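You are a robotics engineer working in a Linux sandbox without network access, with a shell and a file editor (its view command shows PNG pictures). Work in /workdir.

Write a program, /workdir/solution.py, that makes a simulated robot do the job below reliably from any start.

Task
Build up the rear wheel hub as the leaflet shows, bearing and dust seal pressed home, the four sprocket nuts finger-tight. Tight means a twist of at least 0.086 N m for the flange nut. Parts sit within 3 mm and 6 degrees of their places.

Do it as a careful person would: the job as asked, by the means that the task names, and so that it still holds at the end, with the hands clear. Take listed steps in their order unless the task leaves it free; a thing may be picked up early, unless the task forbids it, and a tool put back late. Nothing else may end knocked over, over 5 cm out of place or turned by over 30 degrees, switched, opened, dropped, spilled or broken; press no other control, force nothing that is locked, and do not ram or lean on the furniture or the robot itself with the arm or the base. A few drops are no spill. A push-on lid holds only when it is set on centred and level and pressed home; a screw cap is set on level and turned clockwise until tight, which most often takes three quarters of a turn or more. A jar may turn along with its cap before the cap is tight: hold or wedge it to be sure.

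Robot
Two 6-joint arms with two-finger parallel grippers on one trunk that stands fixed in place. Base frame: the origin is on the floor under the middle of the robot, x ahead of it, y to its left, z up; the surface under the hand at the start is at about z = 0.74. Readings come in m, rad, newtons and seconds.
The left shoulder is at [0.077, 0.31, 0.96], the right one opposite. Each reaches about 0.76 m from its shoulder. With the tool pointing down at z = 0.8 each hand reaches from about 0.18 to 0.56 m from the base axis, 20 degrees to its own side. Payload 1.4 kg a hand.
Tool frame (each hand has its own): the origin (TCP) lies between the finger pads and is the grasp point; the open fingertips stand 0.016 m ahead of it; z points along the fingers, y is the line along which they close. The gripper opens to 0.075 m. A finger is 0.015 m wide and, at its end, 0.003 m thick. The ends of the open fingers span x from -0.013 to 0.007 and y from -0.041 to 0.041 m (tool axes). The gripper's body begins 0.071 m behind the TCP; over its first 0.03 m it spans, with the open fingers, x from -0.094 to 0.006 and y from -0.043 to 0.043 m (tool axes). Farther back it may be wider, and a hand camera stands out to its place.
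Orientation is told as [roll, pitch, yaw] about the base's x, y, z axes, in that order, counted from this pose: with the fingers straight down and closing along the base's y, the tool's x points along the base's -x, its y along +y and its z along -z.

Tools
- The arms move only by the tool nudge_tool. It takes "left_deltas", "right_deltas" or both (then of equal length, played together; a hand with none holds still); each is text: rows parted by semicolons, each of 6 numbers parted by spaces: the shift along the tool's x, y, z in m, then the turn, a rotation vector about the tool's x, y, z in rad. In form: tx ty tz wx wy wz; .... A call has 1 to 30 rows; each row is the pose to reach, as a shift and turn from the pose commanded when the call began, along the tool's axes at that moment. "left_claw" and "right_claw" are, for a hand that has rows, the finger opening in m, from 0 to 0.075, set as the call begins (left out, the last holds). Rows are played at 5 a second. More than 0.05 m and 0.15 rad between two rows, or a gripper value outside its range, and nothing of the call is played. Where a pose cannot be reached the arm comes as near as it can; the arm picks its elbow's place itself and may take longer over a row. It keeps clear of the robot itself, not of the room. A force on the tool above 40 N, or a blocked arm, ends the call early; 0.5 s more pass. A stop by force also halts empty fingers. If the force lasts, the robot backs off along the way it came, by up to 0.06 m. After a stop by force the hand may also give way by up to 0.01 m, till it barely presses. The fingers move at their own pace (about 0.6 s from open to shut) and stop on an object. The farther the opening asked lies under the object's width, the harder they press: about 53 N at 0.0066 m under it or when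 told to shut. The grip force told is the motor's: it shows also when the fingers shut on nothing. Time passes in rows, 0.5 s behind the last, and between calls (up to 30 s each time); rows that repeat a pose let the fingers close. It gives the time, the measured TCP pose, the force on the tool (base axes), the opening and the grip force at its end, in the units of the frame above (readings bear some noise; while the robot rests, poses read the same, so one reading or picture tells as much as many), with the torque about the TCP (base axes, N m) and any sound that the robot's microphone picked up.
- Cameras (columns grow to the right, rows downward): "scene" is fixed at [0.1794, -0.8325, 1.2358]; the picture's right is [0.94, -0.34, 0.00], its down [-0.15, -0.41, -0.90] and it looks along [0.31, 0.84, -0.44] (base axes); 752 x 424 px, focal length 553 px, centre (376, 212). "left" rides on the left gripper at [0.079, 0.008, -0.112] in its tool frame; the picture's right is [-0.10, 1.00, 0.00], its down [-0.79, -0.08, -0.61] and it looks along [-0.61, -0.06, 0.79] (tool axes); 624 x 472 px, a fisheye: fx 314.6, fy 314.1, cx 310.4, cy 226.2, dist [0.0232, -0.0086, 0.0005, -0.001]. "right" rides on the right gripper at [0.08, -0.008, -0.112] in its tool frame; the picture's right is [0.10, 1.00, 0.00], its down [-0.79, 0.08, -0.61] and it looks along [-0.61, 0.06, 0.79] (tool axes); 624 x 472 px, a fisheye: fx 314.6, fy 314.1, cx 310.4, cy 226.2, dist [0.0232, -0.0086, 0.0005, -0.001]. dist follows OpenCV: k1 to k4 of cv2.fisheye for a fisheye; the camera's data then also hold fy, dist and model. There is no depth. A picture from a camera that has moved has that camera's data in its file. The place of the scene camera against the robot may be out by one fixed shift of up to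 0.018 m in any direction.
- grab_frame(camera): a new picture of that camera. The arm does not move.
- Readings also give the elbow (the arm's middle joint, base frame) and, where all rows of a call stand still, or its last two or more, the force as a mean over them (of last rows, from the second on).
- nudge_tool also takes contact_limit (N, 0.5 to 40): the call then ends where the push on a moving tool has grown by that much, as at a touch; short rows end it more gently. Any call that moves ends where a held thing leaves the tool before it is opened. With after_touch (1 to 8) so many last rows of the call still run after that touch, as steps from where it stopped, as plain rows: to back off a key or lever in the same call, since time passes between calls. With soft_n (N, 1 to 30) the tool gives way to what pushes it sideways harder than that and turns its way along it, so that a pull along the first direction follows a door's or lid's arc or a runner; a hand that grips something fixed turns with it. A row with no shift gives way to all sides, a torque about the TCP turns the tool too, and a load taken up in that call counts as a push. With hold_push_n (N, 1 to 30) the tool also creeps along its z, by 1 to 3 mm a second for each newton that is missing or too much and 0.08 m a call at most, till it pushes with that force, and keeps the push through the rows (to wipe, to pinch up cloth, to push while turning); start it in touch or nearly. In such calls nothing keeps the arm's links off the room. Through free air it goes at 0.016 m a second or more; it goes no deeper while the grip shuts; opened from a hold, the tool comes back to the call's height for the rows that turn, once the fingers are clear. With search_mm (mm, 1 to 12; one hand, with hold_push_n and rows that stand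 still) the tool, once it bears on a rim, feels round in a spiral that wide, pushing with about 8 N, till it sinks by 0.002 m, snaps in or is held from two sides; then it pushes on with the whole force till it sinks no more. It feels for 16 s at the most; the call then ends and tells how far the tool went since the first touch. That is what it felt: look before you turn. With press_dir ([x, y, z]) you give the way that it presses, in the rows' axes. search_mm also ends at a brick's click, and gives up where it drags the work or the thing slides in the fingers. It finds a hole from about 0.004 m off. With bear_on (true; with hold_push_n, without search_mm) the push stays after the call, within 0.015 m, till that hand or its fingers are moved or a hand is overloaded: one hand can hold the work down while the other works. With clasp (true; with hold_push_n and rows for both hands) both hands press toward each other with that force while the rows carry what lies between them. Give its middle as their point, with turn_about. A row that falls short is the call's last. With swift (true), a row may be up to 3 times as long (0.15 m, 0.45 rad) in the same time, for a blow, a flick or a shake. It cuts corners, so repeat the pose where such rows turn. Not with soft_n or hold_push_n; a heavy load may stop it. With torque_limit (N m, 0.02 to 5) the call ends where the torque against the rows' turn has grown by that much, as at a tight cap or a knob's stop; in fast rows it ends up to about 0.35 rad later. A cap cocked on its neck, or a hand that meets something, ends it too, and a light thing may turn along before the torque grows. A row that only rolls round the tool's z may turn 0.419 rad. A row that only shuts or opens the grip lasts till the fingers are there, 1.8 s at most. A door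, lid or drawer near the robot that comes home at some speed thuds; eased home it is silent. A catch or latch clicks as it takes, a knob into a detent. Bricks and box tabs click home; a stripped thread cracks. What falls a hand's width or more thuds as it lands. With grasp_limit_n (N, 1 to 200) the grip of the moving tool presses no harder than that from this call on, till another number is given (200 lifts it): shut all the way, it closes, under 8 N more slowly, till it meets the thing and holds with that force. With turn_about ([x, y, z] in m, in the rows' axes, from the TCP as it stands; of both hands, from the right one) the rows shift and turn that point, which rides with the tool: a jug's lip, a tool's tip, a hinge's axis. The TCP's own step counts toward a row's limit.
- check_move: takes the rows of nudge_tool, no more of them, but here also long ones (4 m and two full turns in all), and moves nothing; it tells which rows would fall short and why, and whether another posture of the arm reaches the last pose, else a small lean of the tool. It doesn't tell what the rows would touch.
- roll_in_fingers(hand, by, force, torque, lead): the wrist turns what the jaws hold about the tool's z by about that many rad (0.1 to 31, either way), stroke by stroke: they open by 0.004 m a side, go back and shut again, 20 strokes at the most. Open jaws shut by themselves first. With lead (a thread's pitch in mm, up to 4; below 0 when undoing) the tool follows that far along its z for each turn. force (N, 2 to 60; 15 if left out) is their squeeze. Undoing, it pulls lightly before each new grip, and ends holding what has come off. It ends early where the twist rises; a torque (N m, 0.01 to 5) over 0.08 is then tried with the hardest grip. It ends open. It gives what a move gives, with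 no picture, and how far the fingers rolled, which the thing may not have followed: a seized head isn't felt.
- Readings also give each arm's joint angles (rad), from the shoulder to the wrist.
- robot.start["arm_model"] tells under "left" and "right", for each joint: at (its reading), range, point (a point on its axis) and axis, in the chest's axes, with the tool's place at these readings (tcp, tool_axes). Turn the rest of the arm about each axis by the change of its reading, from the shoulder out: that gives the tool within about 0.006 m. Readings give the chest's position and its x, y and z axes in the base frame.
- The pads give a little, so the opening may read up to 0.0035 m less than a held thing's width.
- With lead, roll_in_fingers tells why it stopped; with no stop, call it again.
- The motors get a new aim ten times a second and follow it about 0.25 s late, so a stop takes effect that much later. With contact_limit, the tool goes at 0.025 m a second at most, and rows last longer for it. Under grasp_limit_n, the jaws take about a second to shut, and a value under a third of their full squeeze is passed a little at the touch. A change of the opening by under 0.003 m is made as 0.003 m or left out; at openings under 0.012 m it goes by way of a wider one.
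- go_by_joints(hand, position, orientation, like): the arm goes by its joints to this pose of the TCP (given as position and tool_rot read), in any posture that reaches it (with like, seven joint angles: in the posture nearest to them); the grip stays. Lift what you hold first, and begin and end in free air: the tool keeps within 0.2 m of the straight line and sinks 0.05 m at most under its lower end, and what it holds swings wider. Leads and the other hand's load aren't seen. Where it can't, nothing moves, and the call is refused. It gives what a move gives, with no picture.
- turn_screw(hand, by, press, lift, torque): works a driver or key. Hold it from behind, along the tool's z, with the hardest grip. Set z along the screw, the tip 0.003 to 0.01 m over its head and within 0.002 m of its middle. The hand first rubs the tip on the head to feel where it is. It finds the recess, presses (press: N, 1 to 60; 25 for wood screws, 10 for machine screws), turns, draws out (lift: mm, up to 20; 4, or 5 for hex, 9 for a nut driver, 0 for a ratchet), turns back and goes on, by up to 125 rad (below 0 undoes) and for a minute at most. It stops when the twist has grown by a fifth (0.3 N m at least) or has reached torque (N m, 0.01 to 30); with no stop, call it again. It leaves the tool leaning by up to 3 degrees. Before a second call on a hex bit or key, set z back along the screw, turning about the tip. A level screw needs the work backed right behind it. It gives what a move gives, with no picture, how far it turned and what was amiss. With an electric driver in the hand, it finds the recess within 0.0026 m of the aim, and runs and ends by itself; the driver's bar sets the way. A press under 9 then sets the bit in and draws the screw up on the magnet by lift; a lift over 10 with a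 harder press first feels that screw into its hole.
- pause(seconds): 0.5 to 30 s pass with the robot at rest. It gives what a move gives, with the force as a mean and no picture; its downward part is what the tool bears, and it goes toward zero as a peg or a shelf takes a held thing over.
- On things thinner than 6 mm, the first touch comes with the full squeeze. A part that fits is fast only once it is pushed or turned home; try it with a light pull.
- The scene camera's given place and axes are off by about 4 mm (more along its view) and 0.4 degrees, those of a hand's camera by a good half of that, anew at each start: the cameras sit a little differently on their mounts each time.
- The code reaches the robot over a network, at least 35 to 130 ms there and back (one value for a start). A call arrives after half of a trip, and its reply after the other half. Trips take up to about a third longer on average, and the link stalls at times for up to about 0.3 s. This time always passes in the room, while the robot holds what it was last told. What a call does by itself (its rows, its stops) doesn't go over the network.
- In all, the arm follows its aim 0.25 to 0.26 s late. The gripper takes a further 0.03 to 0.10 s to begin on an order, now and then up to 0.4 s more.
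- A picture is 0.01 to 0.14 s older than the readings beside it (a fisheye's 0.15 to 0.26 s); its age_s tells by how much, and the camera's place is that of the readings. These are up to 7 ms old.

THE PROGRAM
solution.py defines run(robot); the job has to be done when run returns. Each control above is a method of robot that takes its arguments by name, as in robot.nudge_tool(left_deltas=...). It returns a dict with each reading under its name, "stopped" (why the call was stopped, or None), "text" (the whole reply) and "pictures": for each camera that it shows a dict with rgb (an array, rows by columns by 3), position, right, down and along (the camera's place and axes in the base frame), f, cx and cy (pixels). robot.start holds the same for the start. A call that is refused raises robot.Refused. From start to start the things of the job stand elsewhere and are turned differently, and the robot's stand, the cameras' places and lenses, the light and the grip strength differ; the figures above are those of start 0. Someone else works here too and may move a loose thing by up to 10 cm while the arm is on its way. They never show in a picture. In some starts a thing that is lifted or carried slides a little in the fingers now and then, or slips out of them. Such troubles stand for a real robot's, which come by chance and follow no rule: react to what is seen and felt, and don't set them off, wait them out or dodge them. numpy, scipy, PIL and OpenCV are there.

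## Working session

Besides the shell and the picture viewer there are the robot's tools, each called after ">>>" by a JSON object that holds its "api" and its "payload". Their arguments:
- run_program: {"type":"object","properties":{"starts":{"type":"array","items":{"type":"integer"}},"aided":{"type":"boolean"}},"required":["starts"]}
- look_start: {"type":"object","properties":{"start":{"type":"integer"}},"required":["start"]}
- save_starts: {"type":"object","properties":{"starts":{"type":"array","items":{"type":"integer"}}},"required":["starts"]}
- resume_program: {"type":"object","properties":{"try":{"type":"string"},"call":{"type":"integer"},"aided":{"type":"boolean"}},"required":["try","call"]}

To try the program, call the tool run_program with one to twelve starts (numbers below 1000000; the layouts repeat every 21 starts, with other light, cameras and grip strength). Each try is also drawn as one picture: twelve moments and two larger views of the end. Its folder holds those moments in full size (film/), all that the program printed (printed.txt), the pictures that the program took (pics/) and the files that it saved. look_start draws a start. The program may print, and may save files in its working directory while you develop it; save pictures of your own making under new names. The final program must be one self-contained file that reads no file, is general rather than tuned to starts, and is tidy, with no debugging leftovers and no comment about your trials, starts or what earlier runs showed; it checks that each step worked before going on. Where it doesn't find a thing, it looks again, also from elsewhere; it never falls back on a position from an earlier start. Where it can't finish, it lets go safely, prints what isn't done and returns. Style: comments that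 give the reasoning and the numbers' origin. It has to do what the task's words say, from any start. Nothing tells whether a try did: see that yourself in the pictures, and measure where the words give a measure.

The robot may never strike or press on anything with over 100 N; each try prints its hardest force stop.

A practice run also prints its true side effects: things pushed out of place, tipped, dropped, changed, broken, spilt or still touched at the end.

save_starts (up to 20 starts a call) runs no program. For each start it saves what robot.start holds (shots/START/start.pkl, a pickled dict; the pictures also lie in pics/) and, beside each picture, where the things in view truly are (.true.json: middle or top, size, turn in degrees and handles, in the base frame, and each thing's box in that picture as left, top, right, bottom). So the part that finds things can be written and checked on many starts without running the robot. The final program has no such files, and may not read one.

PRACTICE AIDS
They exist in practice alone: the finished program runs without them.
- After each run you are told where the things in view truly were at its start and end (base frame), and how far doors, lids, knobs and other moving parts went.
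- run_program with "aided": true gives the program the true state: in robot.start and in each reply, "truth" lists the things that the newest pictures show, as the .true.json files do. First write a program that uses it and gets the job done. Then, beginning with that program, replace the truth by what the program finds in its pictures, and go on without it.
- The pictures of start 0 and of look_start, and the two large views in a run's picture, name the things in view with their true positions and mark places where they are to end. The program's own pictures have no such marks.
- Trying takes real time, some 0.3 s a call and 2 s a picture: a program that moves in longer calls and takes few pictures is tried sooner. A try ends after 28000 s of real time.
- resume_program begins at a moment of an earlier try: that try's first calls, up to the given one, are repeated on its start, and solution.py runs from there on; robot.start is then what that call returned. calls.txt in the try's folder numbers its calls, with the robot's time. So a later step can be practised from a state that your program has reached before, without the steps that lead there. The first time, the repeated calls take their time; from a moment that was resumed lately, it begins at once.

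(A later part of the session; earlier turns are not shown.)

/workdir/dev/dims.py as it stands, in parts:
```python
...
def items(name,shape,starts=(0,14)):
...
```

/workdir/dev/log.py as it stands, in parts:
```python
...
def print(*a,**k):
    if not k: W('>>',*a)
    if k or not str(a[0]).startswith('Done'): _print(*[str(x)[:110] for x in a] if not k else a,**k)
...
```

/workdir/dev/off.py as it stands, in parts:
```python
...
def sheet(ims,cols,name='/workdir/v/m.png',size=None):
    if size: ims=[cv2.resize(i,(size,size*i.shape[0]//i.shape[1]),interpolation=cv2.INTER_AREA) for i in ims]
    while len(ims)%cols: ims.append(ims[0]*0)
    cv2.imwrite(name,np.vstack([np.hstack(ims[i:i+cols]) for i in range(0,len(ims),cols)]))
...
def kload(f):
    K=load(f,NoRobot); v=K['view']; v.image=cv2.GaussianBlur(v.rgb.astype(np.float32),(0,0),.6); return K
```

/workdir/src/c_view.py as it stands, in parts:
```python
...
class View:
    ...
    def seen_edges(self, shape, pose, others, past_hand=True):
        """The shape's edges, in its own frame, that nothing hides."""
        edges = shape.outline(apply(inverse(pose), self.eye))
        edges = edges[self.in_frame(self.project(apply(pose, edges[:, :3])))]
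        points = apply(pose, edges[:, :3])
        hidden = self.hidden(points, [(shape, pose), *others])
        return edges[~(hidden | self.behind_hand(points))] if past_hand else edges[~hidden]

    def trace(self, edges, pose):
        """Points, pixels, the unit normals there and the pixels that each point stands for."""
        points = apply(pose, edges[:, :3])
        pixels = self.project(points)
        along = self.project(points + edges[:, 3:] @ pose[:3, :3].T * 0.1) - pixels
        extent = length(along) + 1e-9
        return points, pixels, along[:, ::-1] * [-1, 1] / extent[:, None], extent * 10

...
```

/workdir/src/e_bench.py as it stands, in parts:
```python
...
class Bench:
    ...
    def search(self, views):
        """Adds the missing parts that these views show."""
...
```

>>> {"api": "run_program", "payload": {"starts": [0,3,6,7,8,9,10,11,12,15,16,17], "aided": true}}

```text
start 0: the program ran to its end; ended at 719 s after 489 calls; force stops 0; side effects: none; picture: runs/034_start0/film.png
truly, at the start (base frame, m): rear wheel hub middle [0.508, -0.075, 0.771], turned -90.0 degrees; black distance tube middle [0.596, 0.179, 0.757], turned 103.0 degrees; rubber damper middle [0.36, -0.022, 0.751], turned 45.0 degrees; rubber damper middle [0.44, 0.303, 0.751], turned -37.0 degrees; rubber damper middle [0.588, 0.266, 0.751], turned -96.0 degrees; rubber damper middle [0.492, 0.192, 0.751], turned 77.0 degrees; sprocket carrier middle [0.383, -0.255, 0.761], turned -160.0 degrees; chain sprocket middle [0.574, -0.279, 0.752], turned -68.0 degrees; silver axle collar middle [0.619, -0.077, 0.751], turned 1.0 degrees; wheel bearing middle [0.407, 0.089, 0.746], turned 108.0 degrees; green dust seal middle [0.534, 0.118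, 0.744], turned -27.0 degrees; flange nut middle [0.623, -0.032, 0.746], turned 98.0 degrees; flange nut middle [0.401, -0.134, 0.746], turned 1.0 degrees; flange nut middle [0.663, -0.138, 0.746], turned 136.0 degrees; flange nut middle [0.443, -0.374, 0.746], turned -75.0 degrees
truly, at the end (base frame, m): rear wheel hub middle [0.508, -0.075, 0.771], turned -90.0 degrees; black distance tube middle [0.595, 0.175, 0.757], turned 105.0 degrees; rubber damper middle [0.326, -0.001, 0.751], turned 38.0 degrees; rubber damper middle [0.443, 0.301, 0.751], turned -38.0 degrees; rubber damper middle [0.588, 0.268, 0.751], turned -96.0 degrees; rubber damper middle [0.497, 0.193, 0.751], turned 78.0 degrees; sprocket carrier middle [0.386, -0.254, 0.761], turned -160.0 degrees; chain sprocket middle [0.574, -0.279, 0.752], turned -68.0 degrees; silver axle collar middle [0.619, -0.077, 0.751], turned 1.0 degrees; wheel bearing middle [0.374, 0.129, 0.746], turned 108.0 degrees; green dust seal middle [0.54, 0.114, 0.744], turned -44.0 degrees; flange nut middle [0.623, -0.032, 0.746], turned 98.0 degrees; flange nut middle [0.402, -0.134, 0.746], turned 2.0 degrees; flange nut middle [0.663, -0.138, 0.746], turned 136.0 degrees; flange nut middle [0.441, -0.374, 0.746], turned -77.0 degrees
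Setback 4 the bearing isn't where it was dt 0.0 
Setback 14 the damper slipped out of the fingers dt 2.1 rise 77
  tilted []
lifts 18 slips 1

start 3: the program ran to its end; ended at 408 s after 201 calls; force stops 0; side effects: none; picture: runs/034_start3/film.png
truly, at the start (base frame, m): rear wheel hub middle [0.648, 0.052, 0.771], turned -172.0 degrees; black distance tube middle [0.511, 0.258, 0.757], turned 60.0 degrees; rubber damper middle [0.687, 0.421, 0.751], turned 26.0 degrees; rubber damper middle [0.513, 0.17, 0.751], turned 8.0 degrees; rubber damper middle [0.606, 0.227, 0.751], turned -144.0 degrees; rubber damper middle [0.556, 0.368, 0.751], turned 145.0 degrees; sprocket carrier middle [0.468, -0.155, 0.761], turned 86.0 degrees; chain sprocket middle [0.663, -0.239, 0.75], turned -74.0 degrees; silver axle collar middle [0.743, 0.25, 0.751], turned 21.0 degrees; wheel bearing middle [0.475, 0.077, 0.746], turned -12.0 degrees; green dust seal middle [0.441, 0.205, 0.744], turned 75.0 degrees; flange nut middle [0.528, -0.248, 0.746], turned 128.0 degrees; flange nut middle [0.464, 0.018, 0.746], turned -167.0 degrees; flange nut middle [0.535, -0.349, 0.746], turned -96.0 degrees
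truly, at the end (base frame, m): rear wheel hub middle [0.648, 0.052, 0.771], turned -172.0 degrees; black distance tube middle [0.511, 0.258, 0.757], turned 60.0 degrees; rubber damper middle [0.687, 0.421, 0.751], turned 26.0 degrees; rubber damper middle [0.513, 0.17, 0.751], turned 8.0 degrees; rubber damper middle [0.606, 0.227, 0.751], turned -144.0 degrees; rubber damper middle [0.556, 0.368, 0.751], turned 145.0 degrees; sprocket carrier middle [0.468, -0.155, 0.761], turned 86.0 degrees; chain sprocket middle [0.663, -0.239, 0.75], turned -74.0 degrees; silver axle collar middle [0.743, 0.25, 0.751], turned 21.0 degrees; wheel bearing middle [0.475, 0.077, 0.746], turned -12.0 degrees; green dust seal middle [0.441, 0.205, 0.744], turned 75.0 degrees; flange nut middle [0.528, -0.248, 0.746], turned 128.0 degrees; flange nut middle [0.464, 0.018, 0.746], turned -167.0 degrees; flange nut middle [0.535, -0.349, 0.746], turned -96.0 degrees
Setback: too few views of the hub
Setback: too few views of the hub
Setback: too few views of the hub
Setback: too few views of the hub
Setback: too few views of the hub
Setback: too few views of the hub
Setback: too few views of the hub
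lifts 0 slips 0

start 6: the program ran to its end; ended at 771 s after 498 calls; force stops 0; side effects: none; picture: runs/034_start6/film.png
truly, at the start (base frame, m): rear wheel hub middle [0.583, -0.114, 0.771], turned -94.0 degrees; black distance tube middle [0.366, -0.111, 0.757], turned 47.0 degrees; rubber damper middle [0.45, -0.005, 0.751], turned -163.0 degrees; rubber damper middle [0.428, 0.191, 0.751], turned -27.0 degrees; rubber damper middle [0.565, 0.26, 0.751], turned -85.0 degrees; rubber damper middle [0.668, 0.102, 0.751], turned -152.0 degrees; sprocket carrier middle [0.414, -0.286, 0.761], turned -80.0 degrees; chain sprocket middle [0.653, -0.325, 0.752], turned -70.0 degrees; silver axle collar middle [0.578, 0.096, 0.751], turned -24.0 degrees; wheel bearing middle [0.404, -0.175, 0.746], turned 101.0 degrees; green dust seal middle [0.548, -0.311, 0.744], turned -120.0 degrees; flange nut middle [0.482, -0.427, 0.746], turned -109.0 degrees; flange nut middle [0.402, -0.561, 0.746], turned 136.0 degrees; flange nut middle [0.657, -0.467, 0.746], turned -170.0 degrees; flange nut middle [0.434, -0.389, 0.746], turned 2.0 degrees
truly, at the end (base frame, m): rear wheel hub middle [0.583, -0.114, 0.771], turned -94.0 degrees; black distance tube middle [0.365, -0.11, 0.757], turned 70.0 degrees; rubber damper middle [0.451, -0.007, 0.751], turned -163.0 degrees; rubber damper middle [0.429, 0.189, 0.751], turned -27.0 degrees; rubber damper middle [0.566, 0.258, 0.751], turned -87.0 degrees; rubber damper middle [0.668, 0.102, 0.751], turned -152.0 degrees; sprocket carrier middle [0.416, -0.287, 0.761], turned -81.0 degrees; chain sprocket middle [0.653, -0.325, 0.752], turned -70.0 degrees; silver axle collar middle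 [0.577, 0.095, 0.751], turned -27.0 degrees; wheel bearing middle [0.403, -0.174, 0.746], turned 104.0 degrees; green dust seal middle [0.548, -0.311, 0.744], turned -127.0 degrees; flange nut middle [0.48, -0.426, 0.746], turned -111.0 degrees; flange nut middle [0.404, -0.556, 0.746], turned 123.0 degrees; flange nut middle [0.657, -0.467, 0.746], turned -170.0 degrees; flange nut middle [0.435, -0.388, 0.746], turned -1.0 degrees
lifts 18 slips 0

start 7: the program ran to its end; ended at 773 s after 498 calls; force stops 0; side effects: none; picture: runs/034_start7/film.png
truly, at the start (base frame, m): rear wheel hub middle [0.456, 0.002, 0.771], turned -49.0 degrees; black distance tube middle [0.651, 0.215, 0.757], turned 11.0 degrees; rubber damper middle [0.426, 0.172, 0.751], turned -13.0 degrees; rubber damper middle [0.524, 0.166, 0.751], turned -96.0 degrees; rubber damper middle [0.413, 0.34, 0.751], turned -56.0 degrees; rubber damper middle [0.53, 0.293, 0.751], turned 18.0 degrees; sprocket carrier middle [0.419, -0.186, 0.761], turned -91.0 degrees; chain sprocket middle [0.601, -0.226, 0.752], turned -74.0 degrees; silver axle collar middle [0.341, 0.247, 0.751], turned 116.0 degrees; wheel bearing middle [0.344, 0.165, 0.746], turned 66.0 degrees; green dust seal middle [0.638, -0.009, 0.744], turned 171.0 degrees; flange nut middle [0.309, -0.195, 0.746], turned -132.0 degrees; flange nut middle [0.489, -0.392, 0.746], turned 112.0 degrees; flange nut middle [0.669, -0.371, 0.746], turned 69.0 degrees; flange nut middle [0.491, -0.345, 0.746], turned -158.0 degrees
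truly, at the end (base frame, m): rear wheel hub middle [0.456, 0.002, 0.771], turned -49.0 degrees; black distance tube middle [0.651, 0.215, 0.757], turned 11.0 degrees; rubber damper middle [0.429, 0.176, 0.751], turned -12.0 degrees; rubber damper middle [0.523, 0.165, 0.751], turned -96.0 degrees; rubber damper middle [0.415, 0.338, 0.751], turned -56.0 degrees; rubber damper middle [0.529, 0.295, 0.751], turned 18.0 degrees; sprocket carrier middle [0.422, -0.185, 0.761], turned -91.0 degrees; chain sprocket middle [0.601, -0.226, 0.752], turned -74.0 degrees; silver axle collar middle [0.337, 0.25, 0.751], turned 117.0 degrees; wheel bearing middle [0.344, 0.167, 0.746], turned 67.0 degrees; green dust seal middle [0.638, -0.009, 0.744], turned 171.0 degrees; flange nut middle [0.307, -0.195, 0.746], turned -135.0 degrees; flange nut middle [0.488, -0.391, 0.746], turned 115.0 degrees; flange nut middle [0.669, -0.371, 0.746], turned 69.0 degrees; flange nut middle [0.493, -0.346, 0.746], turned -160.0 degrees
lifts 18 slips 0

start 8: the program ran to its end; ended at 746 s after 512 calls; force stops 0; side effects: none; picture: runs/034_start8/film.png
truly, at the start (base frame, m): rear wheel hub middle [0.408, 0.049, 0.771], turned 76.0 degrees; black distance tube middle [0.423, 0.186, 0.757], turned 95.0 degrees; rubber damper middle [0.599, 0.015, 0.751], turned 154.0 degrees; rubber damper middle [0.515, 0.297, 0.751], turned -38.0 degrees; rubber damper middle [0.401, 0.263, 0.751], turned -138.0 degrees; rubber damper middle [0.432, 0.401, 0.751], turned 84.0 degrees; sprocket carrier middle [0.405, -0.147, 0.761], turned -116.0 degrees; chain sprocket middle [0.607, -0.18, 0.752], turned -76.0 degrees; silver axle collar middle [0.609, 0.217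, 0.751], turned -43.0 degrees; wheel bearing middle [0.339, 0.361, 0.746], turned 94.0 degrees; green dust seal middle [0.559, 0.115, 0.744], turned -140.0 degrees; flange nut middle [0.581, -0.308, 0.746], turned 69.0 degrees; flange nut middle [0.337, -0.383, 0.746], turned 22.0 degrees; flange nut middle [0.529, 0.031, 0.746], turned -83.0 degrees; flange nut middle [0.515, -0.316, 0.746], turned -1.0 degrees
truly, at the end (base frame, m): rear wheel hub middle [0.408, 0.049, 0.771], turned 76.0 degrees; black distance tube middle [0.424, 0.184, 0.757], turned 74.0 degrees; rubber damper middle [0.599, 0.015, 0.751], turned 154.0 degrees; rubber damper middle [0.519, 0.293, 0.751], turned -38.0 degrees; rubber damper middle [0.406, 0.264, 0.751], turned -138.0 degrees; rubber damper middle [0.432, 0.402, 0.751], turned 84.0 degrees; sprocket carrier middle [0.408, -0.147, 0.761], turned -116.0 degrees; chain sprocket middle [0.607, -0.18, 0.752], turned -76.0 degrees; silver axle collar middle [0.61, 0.215, 0.751], turned -48.0 degrees; wheel bearing middle [0.339, 0.361, 0.746], turned 99.0 degrees; green dust seal middle [0.56, 0.113, 0.744], turned -134.0 degrees; flange nut middle [0.579, -0.306, 0.746], turned 73.0 degrees; flange nut middle [0.334, -0.381, 0.746], turned 21.0 degrees; flange nut middle [0.528, 0.032, 0.746], turned -83.0 degrees; flange nut middle [0.514, -0.315, 0.746], turned -1.0 degrees
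Setback 10 the nut isn't where it was dt 0.0 
lifts 18 slips 0

start 9: the program ran to its end; ended at 774 s after 504 calls; force stops 0; side effects: none; picture: runs/034_start9/film.png
truly, at the start (base frame, m): rear wheel hub middle [0.492, 0.044, 0.771], turned -77.0 degrees; black distance tube middle [0.5, 0.329, 0.757], turned -3.0 degrees; rubber damper middle [0.413, 0.34, 0.751], turned -30.0 degrees; rubber damper middle [0.511, 0.264, 0.751], turned 13.0 degrees; rubber damper middle [0.304, 0.1, 0.751], turned -17.0 degrees; rubber damper middle [0.589, 0.341, 0.751], turned -16.0 degrees; sprocket carrier middle [0.369, -0.232, 0.761], turned -2.0 degrees; chain sprocket middle [0.576, -0.163, 0.752], turned -71.0 degrees; silver axle collar middle [0.592, 0.162, 0.751], turned -18.0 degrees; wheel bearing middle [0.425, 0.22, 0.746], turned 38.0 degrees; green dust seal middle [0.632, 0.039, 0.744], turned 80.0 degrees; flange nut middle [0.352, -0.023, 0.746], turned 39.0 degrees; flange nut middle [0.493, -0.35, 0.746], turned 142.0 degrees; flange nut middle [0.393, -0.336, 0.746], turned -130.0 degrees; flange nut middle [0.413, -0.119, 0.746], turned -59.0 degrees
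truly, at the end (base frame, m): rear wheel hub middle [0.492, 0.044, 0.771], turned -77.0 degrees; black distance tube middle [0.5, 0.328, 0.757], turned 0.0 degrees; rubber damper middle [0.407, 0.337, 0.751], turned -30.0 degrees; rubber damper middle [0.512, 0.266, 0.751], turned 13.0 degrees; rubber damper middle [0.304, 0.096, 0.751], turned -18.0 degrees; rubber damper middle [0.569, 0.246, 0.751], turned -25.0 degrees; sprocket carrier middle [0.369, -0.232, 0.761], turned -1.0 degrees; chain sprocket middle [0.576, -0.163, 0.752], turned -71.0 degrees; silver axle collar middle [0.592, 0.161, 0.751], turned -14.0 degrees; wheel bearing middle [0.429, 0.222, 0.746], turned 36.0 degrees; green dust seal middle [0.632, 0.039, 0.744], turned 80.0 degrees; flange nut middle [0.352, -0.02, 0.746], turned 40.0 degrees; flange nut middle [0.49, -0.348, 0.746], turned 144.0 degrees; flange nut middle [0.391, -0.332, 0.746], turned -131.0 degrees; flange nut middle [0.413, -0.121, 0.746], turned -60.0 degrees
Setback 10 the damper isn't where it was dt 0.0 
lifts 18 slips 0

start 10: the program ran to its end; ended at 803 s after 509 calls; force stops 1, the hardest at 40 N; side effects: none; picture: runs/034_start10/film.png
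truly, at the start (base frame, m): rear wheel hub middle [0.542, -0.06, 0.771], turned 41.0 degrees; black distance tube middle [0.428, 0.109, 0.757], turned 77.0 degrees; rubber damper middle [0.546, 0.214, 0.751], turned 106.0 degrees; rubber damper middle [0.36, 0.316, 0.751], turned -164.0 degrees; rubber damper middle [0.497, 0.113, 0.751], turned 130.0 degrees; rubber damper middle [0.653, 0.266, 0.751], turned -169.0 degrees; sprocket carrier middle [0.399, -0.262, 0.761], turned 166.0 degrees; chain sprocket middle [0.598, -0.271, 0.752], turned -70.0 degrees; silver axle collar middle [0.375, 0.135, 0.751], turned 44.0 degrees; wheel bearing middle [0.367, -0.127, 0.746], turned -58.0 degrees; green dust seal middle [0.517, 0.334, 0.744], turned -63.0 degrees; flange nut middle [0.447, -0.473, 0.746], turned 53.0 degrees; flange nut middle [0.494, -0.415, 0.746], turned 69.0 degrees; flange nut middle [0.364, 0.005, 0.746], turned -97.0 degrees; flange nut middle [0.569, -0.47, 0.746], turned -3.0 degrees
truly, at the end (base frame, m): rear wheel hub middle [0.542, -0.06, 0.771], turned 41.0 degrees; black distance tube middle [0.43, 0.106, 0.757], turned 60.0 degrees; rubber damper middle [0.548, 0.213, 0.751], turned 106.0 degrees; rubber damper middle [0.357, 0.392, 0.751], turned -165.0 degrees; rubber damper middle [0.499, 0.111, 0.751], turned 131.0 degrees; rubber damper middle [0.653, 0.266, 0.751], turned -169.0 degrees; sprocket carrier middle [0.391, -0.262, 0.761], turned 166.0 degrees; chain sprocket middle [0.598, -0.271, 0.752], turned -70.0 degrees; silver axle collar middle [0.374, 0.133, 0.751], turned 43.0 degrees; wheel bearing middle [0.372, -0.125, 0.746], turned -50.0 degrees; green dust seal middle [0.521, 0.335, 0.744], turned -76.0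 degrees; flange nut middle [0.447, -0.473, 0.746], turned 53.0 degrees; flange nut middle [0.495, -0.414, 0.746], turned 61.0 degrees; flange nut middle [0.365, 0.005, 0.746], turned -102.0 degrees; flange nut middle [0.572, -0.471, 0.746], turned 0.0 degrees
Setback 0 the damper isn't where it was dt 0.0 
Setback 9 the grip on the nut is 11.9 mm wide dt 0.0 
Setback 10 the carrier slipped out of the fingers dt 2.3 rise 69
  tilted []
lifts 18 slips 1

start 11: the program ran to its end; ended at 765 s after 517 calls; force stops 1, the hardest at 40 N; side effects: none; picture: runs/034_start11/film.png
truly, at the start (base frame, m): rear wheel hub middle [0.508, -0.079, 0.771], turned -90.0 degrees; black distance tube middle [0.4, -0.163, 0.757], turned 32.0 degrees; rubber damper middle [0.52, 0.057, 0.751], turned -167.0 degrees; rubber damper middle [0.408, 0.14, 0.751], turned 155.0 degrees; rubber damper middle [0.338, -0.02, 0.751], turned 149.0 degrees; rubber damper middle [0.647, 0.271, 0.751], turned 32.0 degrees; sprocket carrier middle [0.381, -0.263, 0.761], turned 93.0 degrees; chain sprocket middle [0.603, -0.275, 0.752], turned -70.0 degrees; silver axle collar middle [0.422, 0.036, 0.751], turned 16.0 degrees; wheel bearing middle [0.494, 0.135, 0.746], turned 3.0 degrees; green dust seal middle [0.595, 0.187, 0.744], turned 48.0 degrees; flange nut middle [0.361, -0.389, 0.746], turned -169.0 degrees; flange nut middle [0.407, -0.085, 0.746], turned -38.0 degrees; flange nut middle [0.446, -0.454, 0.746], turned -176.0 degrees; flange nut middle [0.566, -0.561, 0.746], turned 31.0 degrees
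truly, at the end (base frame, m): rear wheel hub middle [0.508, -0.079, 0.771], turned -90.0 degrees; black distance tube middle [0.396, -0.162, 0.757], turned 15.0 degrees; rubber damper middle [0.52, 0.052, 0.751], turned -166.0 degrees; rubber damper middle [0.408, 0.144, 0.751], turned 155.0 degrees; rubber damper middle [0.336, -0.022, 0.751], turned 150.0 degrees; rubber damper middle [0.647, 0.271, 0.751], turned 32.0 degrees; sprocket carrier middle [0.38, -0.262, 0.761], turned 93.0 degrees; chain sprocket middle [0.603, -0.275, 0.752], turned -70.0 degrees; silver axle collar middle [0.46, 0.106, 0.751], turned 16.0 degrees; wheel bearing middle [0.496, 0.13, 0.746], turned -1.0 degrees; green dust seal middle [0.596, 0.185, 0.744], turned 65.0 degrees; flange nut middle [0.364, -0.388, 0.746], turned -159.0 degrees; flange nut middle [0.411, -0.085, 0.746], turned -42.0 degrees; flange nut middle [0.446, -0.454, 0.746], turned -176.0 degrees; flange nut middle [0.565, -0.56, 0.746], turned 25.0 degrees
Setback 5 the grip on the nut is 12.0 mm wide dt 0.0 
Setback 5 the collar isn't where it was dt 0.0 
lifts 18 slips 0

start 12: the program ran to its end; ended at 740 s after 493 calls; force stops 0; side effects: none; picture: runs/034_start12/film.png
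truly, at the start (base frame, m): rear wheel hub middle [0.515, -0.136, 0.771], turned 0.0 degrees; black distance tube middle [0.495, 0.17, 0.757], turned -121.0 degrees; rubber damper middle [0.504, 0.047, 0.751], turned -16.0 degrees; rubber damper middle [0.345, 0.073, 0.751], turned 144.0 degrees; rubber damper middle [0.36, -0.046, 0.751], turned -76.0 degrees; rubber damper middle [0.603, 0.21, 0.751], turned 172.0 degrees; sprocket carrier middle [0.437, -0.292, 0.761], turned -92.0 degrees; chain sprocket middle [0.607, -0.327, 0.752], turned -75.0 degrees; silver axle collar middle [0.444, 0.086, 0.751], turned -162.0 degrees; wheel bearing middle [0.587, -0.003, 0.746], turned 175.0 degrees; green dust seal middle [0.487, 0.295, 0.744], turned -102.0 degrees; flange nut middle [0.4, -0.146, 0.746], turned 159.0 degrees; flange nut middle [0.484, -0.414, 0.746], turned 128.0 degrees; flange nut middle [0.423, -0.396, 0.746], turned -158.0 degrees; flange nut middle [0.365, -0.434, 0.746], turned 149.0 degrees
truly, at the end (base frame, m): rear wheel hub middle [0.515, -0.136, 0.771], turned 0.0 degrees; black distance tube middle [0.497, 0.171, 0.757], turned -134.0 degrees; rubber damper middle [0.506, 0.046, 0.751], turned -16.0 degrees; rubber damper middle [0.346, 0.071, 0.751], turned 143.0 degrees; rubber damper middle [0.362, -0.044, 0.751], turned -78.0 degrees; rubber damper middle [0.603, 0.21, 0.751], turned 172.0 degrees; sprocket carrier middle [0.439, -0.291, 0.761], turned -92.0 degrees; chain sprocket middle [0.607, -0.327, 0.752], turned -75.0 degrees; silver axle collar middle [0.448, 0.084, 0.751], turned -163.0 degrees; wheel bearing middle [0.587, -0.003, 0.746], turned 175.0 degrees; green dust seal middle [0.49, 0.295, 0.744], turned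 -115.0 degrees; flange nut middle [0.401, -0.146, 0.746], turned 160.0 degrees; flange nut middle [0.483, -0.413, 0.746], turned 125.0 degrees; flange nut middle [0.426, -0.393, 0.746], turned -155.0 degrees; flange nut middle [0.363, -0.433, 0.746], turned 144.0 degrees
lifts 18 slips 0

start 15: the program ran to its end; ended at 743 s after 477 calls; force stops 0; side effects: none; picture: runs/034_start15/film.png
truly, at the start (base frame, m): rear wheel hub middle [0.473, -0.033, 0.771], turned 94.0 degrees; black distance tube middle [0.502, 0.078, 0.757], turned -131.0 degrees; rubber damper middle [0.337, 0.178, 0.751], turned -26.0 degrees; rubber damper middle [0.405, 0.385, 0.751], turned -45.0 degrees; rubber damper middle [0.471, 0.155, 0.751], turned 111.0 degrees; rubber damper middle [0.63, 0.334, 0.751], turned -106.0 degrees; sprocket carrier middle [0.371, -0.221, 0.761], turned -91.0 degrees; chain sprocket middle [0.553, -0.225, 0.752], turned -70.0 degrees; silver axle collar middle [0.382, 0.098, 0.751], turned 47.0 degrees; wheel bearing middle [0.528, 0.226, 0.746], turned 11.0 degrees; green dust seal middle [0.403, 0.28, 0.744], turned -32.0 degrees; flange nut middle [0.407, -0.378, 0.746], turned -167.0 degrees; flange nut middle [0.339, -0.365, 0.746], turned -174.0 degrees; flange nut middle [0.276, -0.188, 0.746], turned -127.0 degrees; flange nut middle [0.375, -0.304, 0.746], turned 0.0 degrees
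truly, at the end (base frame, m): rear wheel hub middle [0.473, -0.033, 0.771], turned 94.0 degrees; black distance tube middle [0.503, 0.077, 0.757], turned -129.0 degrees; rubber damper middle [0.336, 0.173, 0.751], turned -27.0 degrees; rubber damper middle [0.405, 0.386, 0.751], turned -45.0 degrees; rubber damper middle [0.473, 0.154, 0.751], turned 111.0 degrees; rubber damper middle [0.633, 0.337, 0.751], turned -103.0 degrees; sprocket carrier middle [0.374, -0.222, 0.761], turned -90.0 degrees; chain sprocket middle [0.553, -0.225, 0.752], turned -70.0 degrees; silver axle collar middle [0.371, 0.088, 0.751], turned 51.0 degrees; wheel bearing middle [0.528, 0.226, 0.746], turned 8.0 degrees; green dust seal middle [0.404, 0.279, 0.744], turned -26.0 degrees; flange nut middle [0.407, -0.379, 0.746], turned -164.0 degrees; flange nut middle [0.338, -0.364, 0.746], turned -164.0 degrees; flange nut middle [0.278, -0.185, 0.746], turned -128.0 degrees; flange nut middle [0.374, -0.303, 0.746], turned 2.0 degrees
Setback 9 the collar slipped out of the fingers dt 2.3 rise 76
  tilted []
lifts 18 slips 1

start 16: the program ran to its end; ended at 789 s after 504 calls; force stops 0; side effects: none; picture: runs/034_start16/film.png
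truly, at the start (base frame, m): rear wheel hub middle [0.425, 0.011, 0.771], turned 167.0 degrees; black distance tube middle [0.333, 0.17, 0.757], turned -62.0 degrees; rubber damper middle [0.462, 0.2, 0.751], turned -113.0 degrees; rubber damper middle [0.698, 0.247, 0.751], turned -103.0 degrees; rubber damper middle [0.593, -0.018, 0.751], turned -162.0 degrees; rubber damper middle [0.573, 0.345, 0.751], turned -156.0 degrees; sprocket carrier middle [0.434, -0.245, 0.761], turned -90.0 degrees; chain sprocket middle [0.603, -0.275, 0.752], turned -70.0 degrees; silver axle collar middle [0.556, 0.232, 0.751], turned 3.0 degrees; wheel bearing middle [0.6, -0.132, 0.746], turned 169.0 degrees; green dust seal middle [0.568, 0.079, 0.744], turned -123.0 degrees; flange nut middle [0.33, -0.29, 0.746], turned -71.0 degrees; flange nut middle [0.406, -0.119, 0.746], turned 124.0 degrees; flange nut middle [0.502, -0.103, 0.746], turned 50.0 degrees; flange nut middle [0.469, -0.419, 0.746], turned 34.0 degrees
truly, at the end (base frame, m): rear wheel hub middle [0.425, 0.011, 0.771], turned 167.0 degrees; black distance tube middle [0.331, 0.171, 0.757], turned -66.0 degrees; rubber damper middle [0.462, 0.2, 0.751], turned -113.0 degrees; rubber damper middle [0.698, 0.247, 0.751], turned -103.0 degrees; rubber damper middle [0.593, -0.018, 0.751], turned -162.0 degrees; rubber damper middle [0.574, 0.345, 0.751], turned -158.0 degrees; sprocket carrier middle [0.435, -0.246, 0.761], turned -91.0 degrees; chain sprocket middle [0.603, -0.275, 0.752], turned -70.0 degrees; silver axle collar middle [0.557, 0.229, 0.751], turned 4.0 degrees; wheel bearing middle [0.598, -0.131, 0.746], turned 170.0 degrees; green dust seal middle [0.57, 0.079, 0.744], turned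 -107.0 degrees; flange nut middle [0.394, -0.363, 0.746], turned -83.0 degrees; flange nut middle [0.405, -0.118, 0.746], turned 119.0 degrees; flange nut middle [0.504, -0.103, 0.746], turned 58.0 degrees; flange nut middle [0.468, -0.42, 0.746], turned 21.0 degrees
Setback 0 the nut isn't where it was dt 0.0 
lifts 18 slips 0

start 17: the program ran to its end; ended at 717 s after 491 calls; force stops 0; side effects: none; picture: runs/034_start17/film.png
truly, at the start (base frame, m): rear wheel hub middle [0.529, -0.029, 0.771], turned -94.0 degrees; black distance tube middle [0.352, 0.038, 0.757], turned 138.0 degrees; rubber damper middle [0.403, 0.332, 0.751], turned -169.0 degrees; rubber damper middle [0.488, 0.417, 0.751], turned 47.0 degrees; rubber damper middle [0.559, 0.128, 0.751], turned 177.0 degrees; rubber damper middle [0.455, 0.169, 0.751], turned 90.0 degrees; sprocket carrier middle [0.385, -0.195, 0.761], turned -84.0 degrees; chain sprocket middle [0.598, -0.228, 0.752], turned -73.0 degrees; silver axle collar middle [0.341, 0.1, 0.751], turned -39.0 degrees; wheel bearing middle [0.623, 0.349, 0.746], turned 123.0 degrees; green dust seal middle [0.511, 0.278, 0.744], turned 65.0 degrees; flange nut middle [0.633, -0.385, 0.746], turned 48.0 degrees; flange nut middle [0.368, -0.074, 0.746], turned -75.0 degrees; flange nut middle [0.441, -0.347, 0.746], turned -116.0 degrees; flange nut middle [0.406, -0.419, 0.746], turned -163.0 degrees
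truly, at the end (base frame, m): rear wheel hub middle [0.529, -0.029, 0.771], turned -94.0 degrees; black distance tube middle [0.354, 0.037, 0.757], turned 128.0 degrees; rubber damper middle [0.403, 0.332, 0.751], turned -168.0 degrees; rubber damper middle [0.49, 0.418, 0.751], turned 48.0 degrees; rubber damper middle [0.564, 0.129, 0.751], turned 176.0 degrees; rubber damper middle [0.458, 0.17, 0.751], turned 91.0 degrees; sprocket carrier middle [0.389, -0.195, 0.761], turned -84.0 degrees; chain sprocket middle [0.598, -0.228, 0.752], turned -73.0 degrees; silver axle collar middle [0.343, 0.101, 0.751], turned -42.0 degrees; wheel bearing middle [0.624, 0.349, 0.746], turned 123.0 degrees; green dust seal middle [0.511, 0.279, 0.744], turned 70.0 degrees; flange nut middle [0.633, -0.385, 0.746], turned 48.0 degrees; flange nut middle [0.37, -0.074, 0.746], turned -78.0 degrees; flange nut middle [0.442, -0.347, 0.746], turned -118.0 degrees; flange nut middle [0.407, -0.418, 0.746], turned -162.0 degrees
lifts 18 slips 0
```

```bash
cd /workdir
for s in 10 11; do grep -B7 -A1 "Setback . the grip" runs/034_start$s/log.txt | cut -c1-170; echo; done; grep -B6 "Setback 10" runs/034_start8/log.txt | cut -c1-170; echo; grep "held m" runs/034_start*/log.txt | awk '{s=$0; gsub(/[][]/,""); d=sqrt($7^2+$8^2+$9^2); r=sqrt($10^2+$11^2+$12^2); if (d>1.5||r>3) print s}' | cut -c10-120; grep -h "cal " runs/034_start*/log.txt | cut -c1-60;  grep -h "missing" runs/034_start*/log.txt | cut -c1-50; grep circle runs/034_start3/log.txt | head -12
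```

```text
#259 t436 miss [1.0 -0.3 -0.9 0.1 -0.2 0.2]
#261 t439 grip w29.9 m 0.77 off [0.6 -1.6 0.7 -1.3 -0.9 -1.0]
#261 t439 LIFT 9 damper
#265 t445   truth held [([0.531, 0.109, 0.825], 1)] [536.0 115.9 813.3]
#281 t471 sight nut m 0.59 moved [0.1 -0.1 0.7 0.0 0.0 0.2] z 0.7
#283 t473 miss [1.4 0.5 0.2 -0.2 0.2 -1.4]
#284 t475   said: stopped in row 1 (right hand): the force on the tool passed its limit at 40 N (the readings are from after the stop); the commanded pose is now the meas
#284 t475 >> Setback 9 the grip on the nut is 11.9 mm wide dt 0.0 
#295 t489 miss [-0.6 -0.4 0.1 0.0 -0.0 0.0]

#147 t251   truth held [([0.449, 0.052, 0.826], 0)] [452.5 54.3 814.1]
#165 t279 miss [1.1 -0.3 -0.4 -0.1 -0.3 0.0]
#167 t282 grip w29.8 m 0.77 off [-0.2 -1.0 0.6 -0.7 -0.0 1.0]
#167 t282 LIFT 5 damper
#171 t287   truth held [([0.404, -0.047, 0.824], 1)] [406.6 -45.7 812.5]
#188 t308 miss [0.5 -0.3 0.9 -0.1 -0.1 1.0]
#189 t310   said: stopped in row 1 (right hand): the force on the tool passed its limit at 40 N (the readings are from after the stop); the commanded pose is now the meas
#189 t310 >> Setback 5 the grip on the nut is 12.0 mm wide dt 0.0 
#197 t324 sight collar m 0.10 moved [0.0 0.0 -0.2 0.0 0.0 0.0] z -0.2

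#289 t450 miss [-1.8 -0.0 -0.6 0.1 0.2 -0.2]
#291 t452 grip w10.2 m 0.79 off [-1.3 2.6 0.2 0.7 0.4 0.1]
#291 t452 LIFT 10 seal
#295 t458   truth held [([0.498, 0.086, 0.814], 1)] [501.6 89.3 811.9]
#308 t475 sight nut m 0.77 moved [1.3 2.2 0.2 0.0 0.0 1.0] z 0.2
#312 t480 sight nut m 0.25 moved [0.0 0.0 1.1 0.0 0.0 0.0] z 1.1
#312 t480 >> Setback 10 the nut isn't where it was dt 0.0 

start0/log.txt:#431 t640   held m 0.72 slid [-0.3 -2.2 1.3 -0.1 0.0 -0.1]
start10/log.txt:#219 t380   held m 0.79 slid [1.8 -1.1 1.1 0.6 -0.7 -0.3]
start10/log.txt:#421 t675   held m 0.69 slid [1.8 -1.5 1.3 -1.1 -0.7 -7.1]
start11/log.txt:#264 t412   held m 0.64 slid [3.1 1.4 2.9 -0.9 -1.7 0.3]
start11/log.txt:#481 t712   held m 0.73 slid [2.3 1.8 1.8 -0.1 -0.5 0.5]
start16/log.txt:#298 t494   held m 0.64 slid [1.4 -1.4 2.6 -0.5 -0.1 -0.3]
#57 t108 cal [ 3.221  6.287  8.709 18.935] 78
#57 t111 cal [  3.986   7.053  10.455 604.993] 77
#57 t106 cal [ 5.236  7.988 10.808 25.03 ] 78
#57 t106 cal [ 3.925  6.785  9.417 20.995] 78
#57 t112 cal [ 3.336  5.456  6.844 15.499] 78
#57 t118 cal [   4.583    8.311   13.031 1111.244] 78
#56 t102 cal [ 2.62   6.173  8.642 17.069] 78
#57 t108 cal [   5.488   11.034  313.111 1488.78 ] 75
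#57 t115 cal [ 3.101  4.886  8.38  13.244] 78
#57 t112 cal [   4.959    9.793  324.992 2994.988] 77
#57 t116 cal [ 4.846  7.979 12.463 25.793] 77
#57 t108 missing [] (np.float64(-0.295000000000008
#57 t111 missing ['nut'] (np.float64(-0.2900000000
#57 t106 missing ['nut'] (np.float64(-0.3250000000
#57 t106 missing [] (np.float64(-0.412500000000006
#57 t112 missing [] (np.float64(-0.217500000000010
#57 t118 missing [] (np.float64(-0.297500000000008
#56 t102 missing [] (np.float64(-0.247500000000009
#57 t108 missing [] (np.float64(-0.347500000000007
#57 t115 missing [] (np.float64(-0.237500000000009
#57 t112 missing [] (np.float64(-0.077500000000013
#57 t116 missing [] (np.float64(-0.152500000000011
#26 t47 circle right 0.8368 [-3.1 -3.0 2.6 -0.4 -0.9 0.5]
#28 t50 circle right 0.8126 [0.8 -3.0 0.2 -0.1 0.1 -0.4]
#30 t54 circle right 0.8191 [0.5 0.1 -0.6 -0.1 0.2 -0.2]
#54 t102 circle right 0.8307 [-3.6 -4.2 1.9 -0.7 -0.7 0.3]
#56 t106 circle right 0.8035 [0.2 -2.7 0.3 -0.1 0.2 -0.3]
#58 t110 circle right 0.8254 [-0.1 0.5 -0.3 0.1 0.2 -0.0]
#82 t158 circle right 0.8114 [-3.4 -3.7 2.2 -0.7 -0.8 0.4]
#84 t162 circle right 0.8144 [0.4 -2.8 -0.6 -0.2 0.3 -0.3]
#86 t166 circle right 0.8145 [0.1 0.7 -0.3 0.1 0.3 -0.1]
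#110 t218 circle right 0.8359 [-3.1 -3.8 1.9 -0.8 -0.8 0.2]
#112 t222 circle right 0.8129 [0.2 -3.1 0.1 -0.1 0.3 -0.2]
#114 t226 circle right 0.8127 [0.0 0.4 -0.4 0.1 0.3 -0.0]
```

```bash
cd /workdir; python - <<'E'
import re,glob,numpy as np,collections
# height (z) at which parts were sighted before grip, per kind; held matches
D=collections.defaultdict(list)
for f in sorted(glob.glob('runs/034_start*/log.txt')):
    kind=None; last=None
    for l in open(f):
        m=re.search(r'grip w([\d.]+) m ([\d.]+) off \[(.*)\]',l)
        if m: last=[float(m[1]),float(m[2]),*map(float,m[3].split())]
        m=re.search(r'LIFT \d+ (\w+)',l)
        if m: kind=m[1]; D[kind].append(last+[np.nan]*2)
        m=re.search(r'truth held \[(.*)\] \[(.*)\]',l)
        if m and m[1]:
            t=eval('['+m[1]+']'); e=list(map(float,m[2].split())); t=max(t,key=lambda t:t[0][2]); H=dict(nut=12,tube=33.6,collar=22,bearing=12,seal=6.5,damper=22,carrier=41)[kind]
            D[kind][-1][-2:]=[t[0][2]*1e3-H/2-e[2],t[1]]
np.set_printoptions(precision=1,suppress=True,linewidth=160)
print('w, m, off(6), dz true-est, tilt')
for k,v in D.items():
    v=np.array(v); print(k,len(v),'mean',np.nanmean(v,0),'\n    sd',np.nanstd(v,0),'m min %.2f'%v[:,1].min(),'w',np.sort(v[:,0])[[0,-3,-2,-1]],'tilt max',np.nanmax(v[:,-1]))
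E
```

```text
w, m, off(6), dz true-est, tilt
carrier 22 mean [51.5  0.8 -0.  -0.1  0.5 -0.2 -0.2  0.  -1.8  0.3] 
    sd [0.1 0.  0.6 0.2 0.6 0.2 0.2 0.1 0.4 0.5] m min 0.71 w [51.3 51.6 51.7 51.7] tilt max 1.0
nut 61 mean [12.5  0.7  0.1  0.1  0.3  0.1 -0.1 -0.8  0.1  0.3] 
    sd [1.  0.1 0.6 0.5 0.7 0.1 0.2 2.4 0.7 0.5] m min 0.31 w [11.8 14.9 14.9 14.9] tilt max 2.0
damper 58 mean [29.9  0.8  0.8  0.1  0.9 -0.  -0.  -0.1  0.4  0.8] 
    sd [0.2 0.1 0.6 1.  1.1 0.9 0.6 1.6 0.6 0.5] m min 0.65 w [29.7 30.2 30.3 30.4] tilt max 2.0
seal 13 mean [ 9.6  0.6  0.1 -0.1 -0.3  0.3 -0.1 -0.2 -1.   0.7] 
    sd [0.5 0.2 2.  1.8 0.7 0.3 0.3 0.9 0.8 0.6] m min 0.20 w [ 8.3 10.1 10.1 10.2] tilt max 2.0
tube 16 mean [17.8  0.7 -0.1 -0.   0.6  0.2 -0.3  0.5 -0.3  0.7] 
    sd [0.3 0.1 0.5 0.2 0.8 0.1 0.1 3.7 0.6 0.5] m min 0.52 w [17.4 18.1 18.2 18.2] tilt max 1.0
collar 13 mean [21.3  0.6  0.  -0.1  0.4  0.1 -0.2  0.9 -0.1  0.2] 
    sd [0.2 0.1 0.7 0.3 0.5 0.2 0.3 3.3 0.4 0.4] m min 0.54 w [20.9 21.5 21.5 21.6] tilt max 1.0
bearing 15 mean [35.4  0.7 -0.4  0.   0.7  0.1 -0.2  0.1 -0.6  0.4] 
    sd [0.2 0.1 0.7 0.5 0.8 0.1 0.2 0.3 0.5 0.5] m min 0.57 w [35.1 35.7 35.7 35.8] tilt max 1.0
```

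```bash
cd /workdir/dev; cat > t20.py <<'E'
from off import *
ims=[]
for run,n in (('033_start5',439),('033_start5',441),('033_start4',465),('033_start1',409)):
    K=kload(f'/workdir/runs/{run}/k/{n:04d}_gauge.pkl'); v=K['view']; im=v.rgb[...,::-1].copy(); im[~v.past_hand]=im[~v.past_hand]*[.6,.6,1]+[0,0,60]
    b=K['base']; e=v.seen_edges(b.shape,b.pose,[(K['held'].shape,K['fit'].pose)]); _,px,nn,_=v.trace(e,b.pose)
    for u in px: cv2.circle(im,tuple(int(a) for a in u),1,(0,255,0),-1)
    ims.append(cv2.resize(im,None,fx=1.2,fy=1.2))
sheet(ims,2)
E
python t20.py
```

```text
(no output)
```

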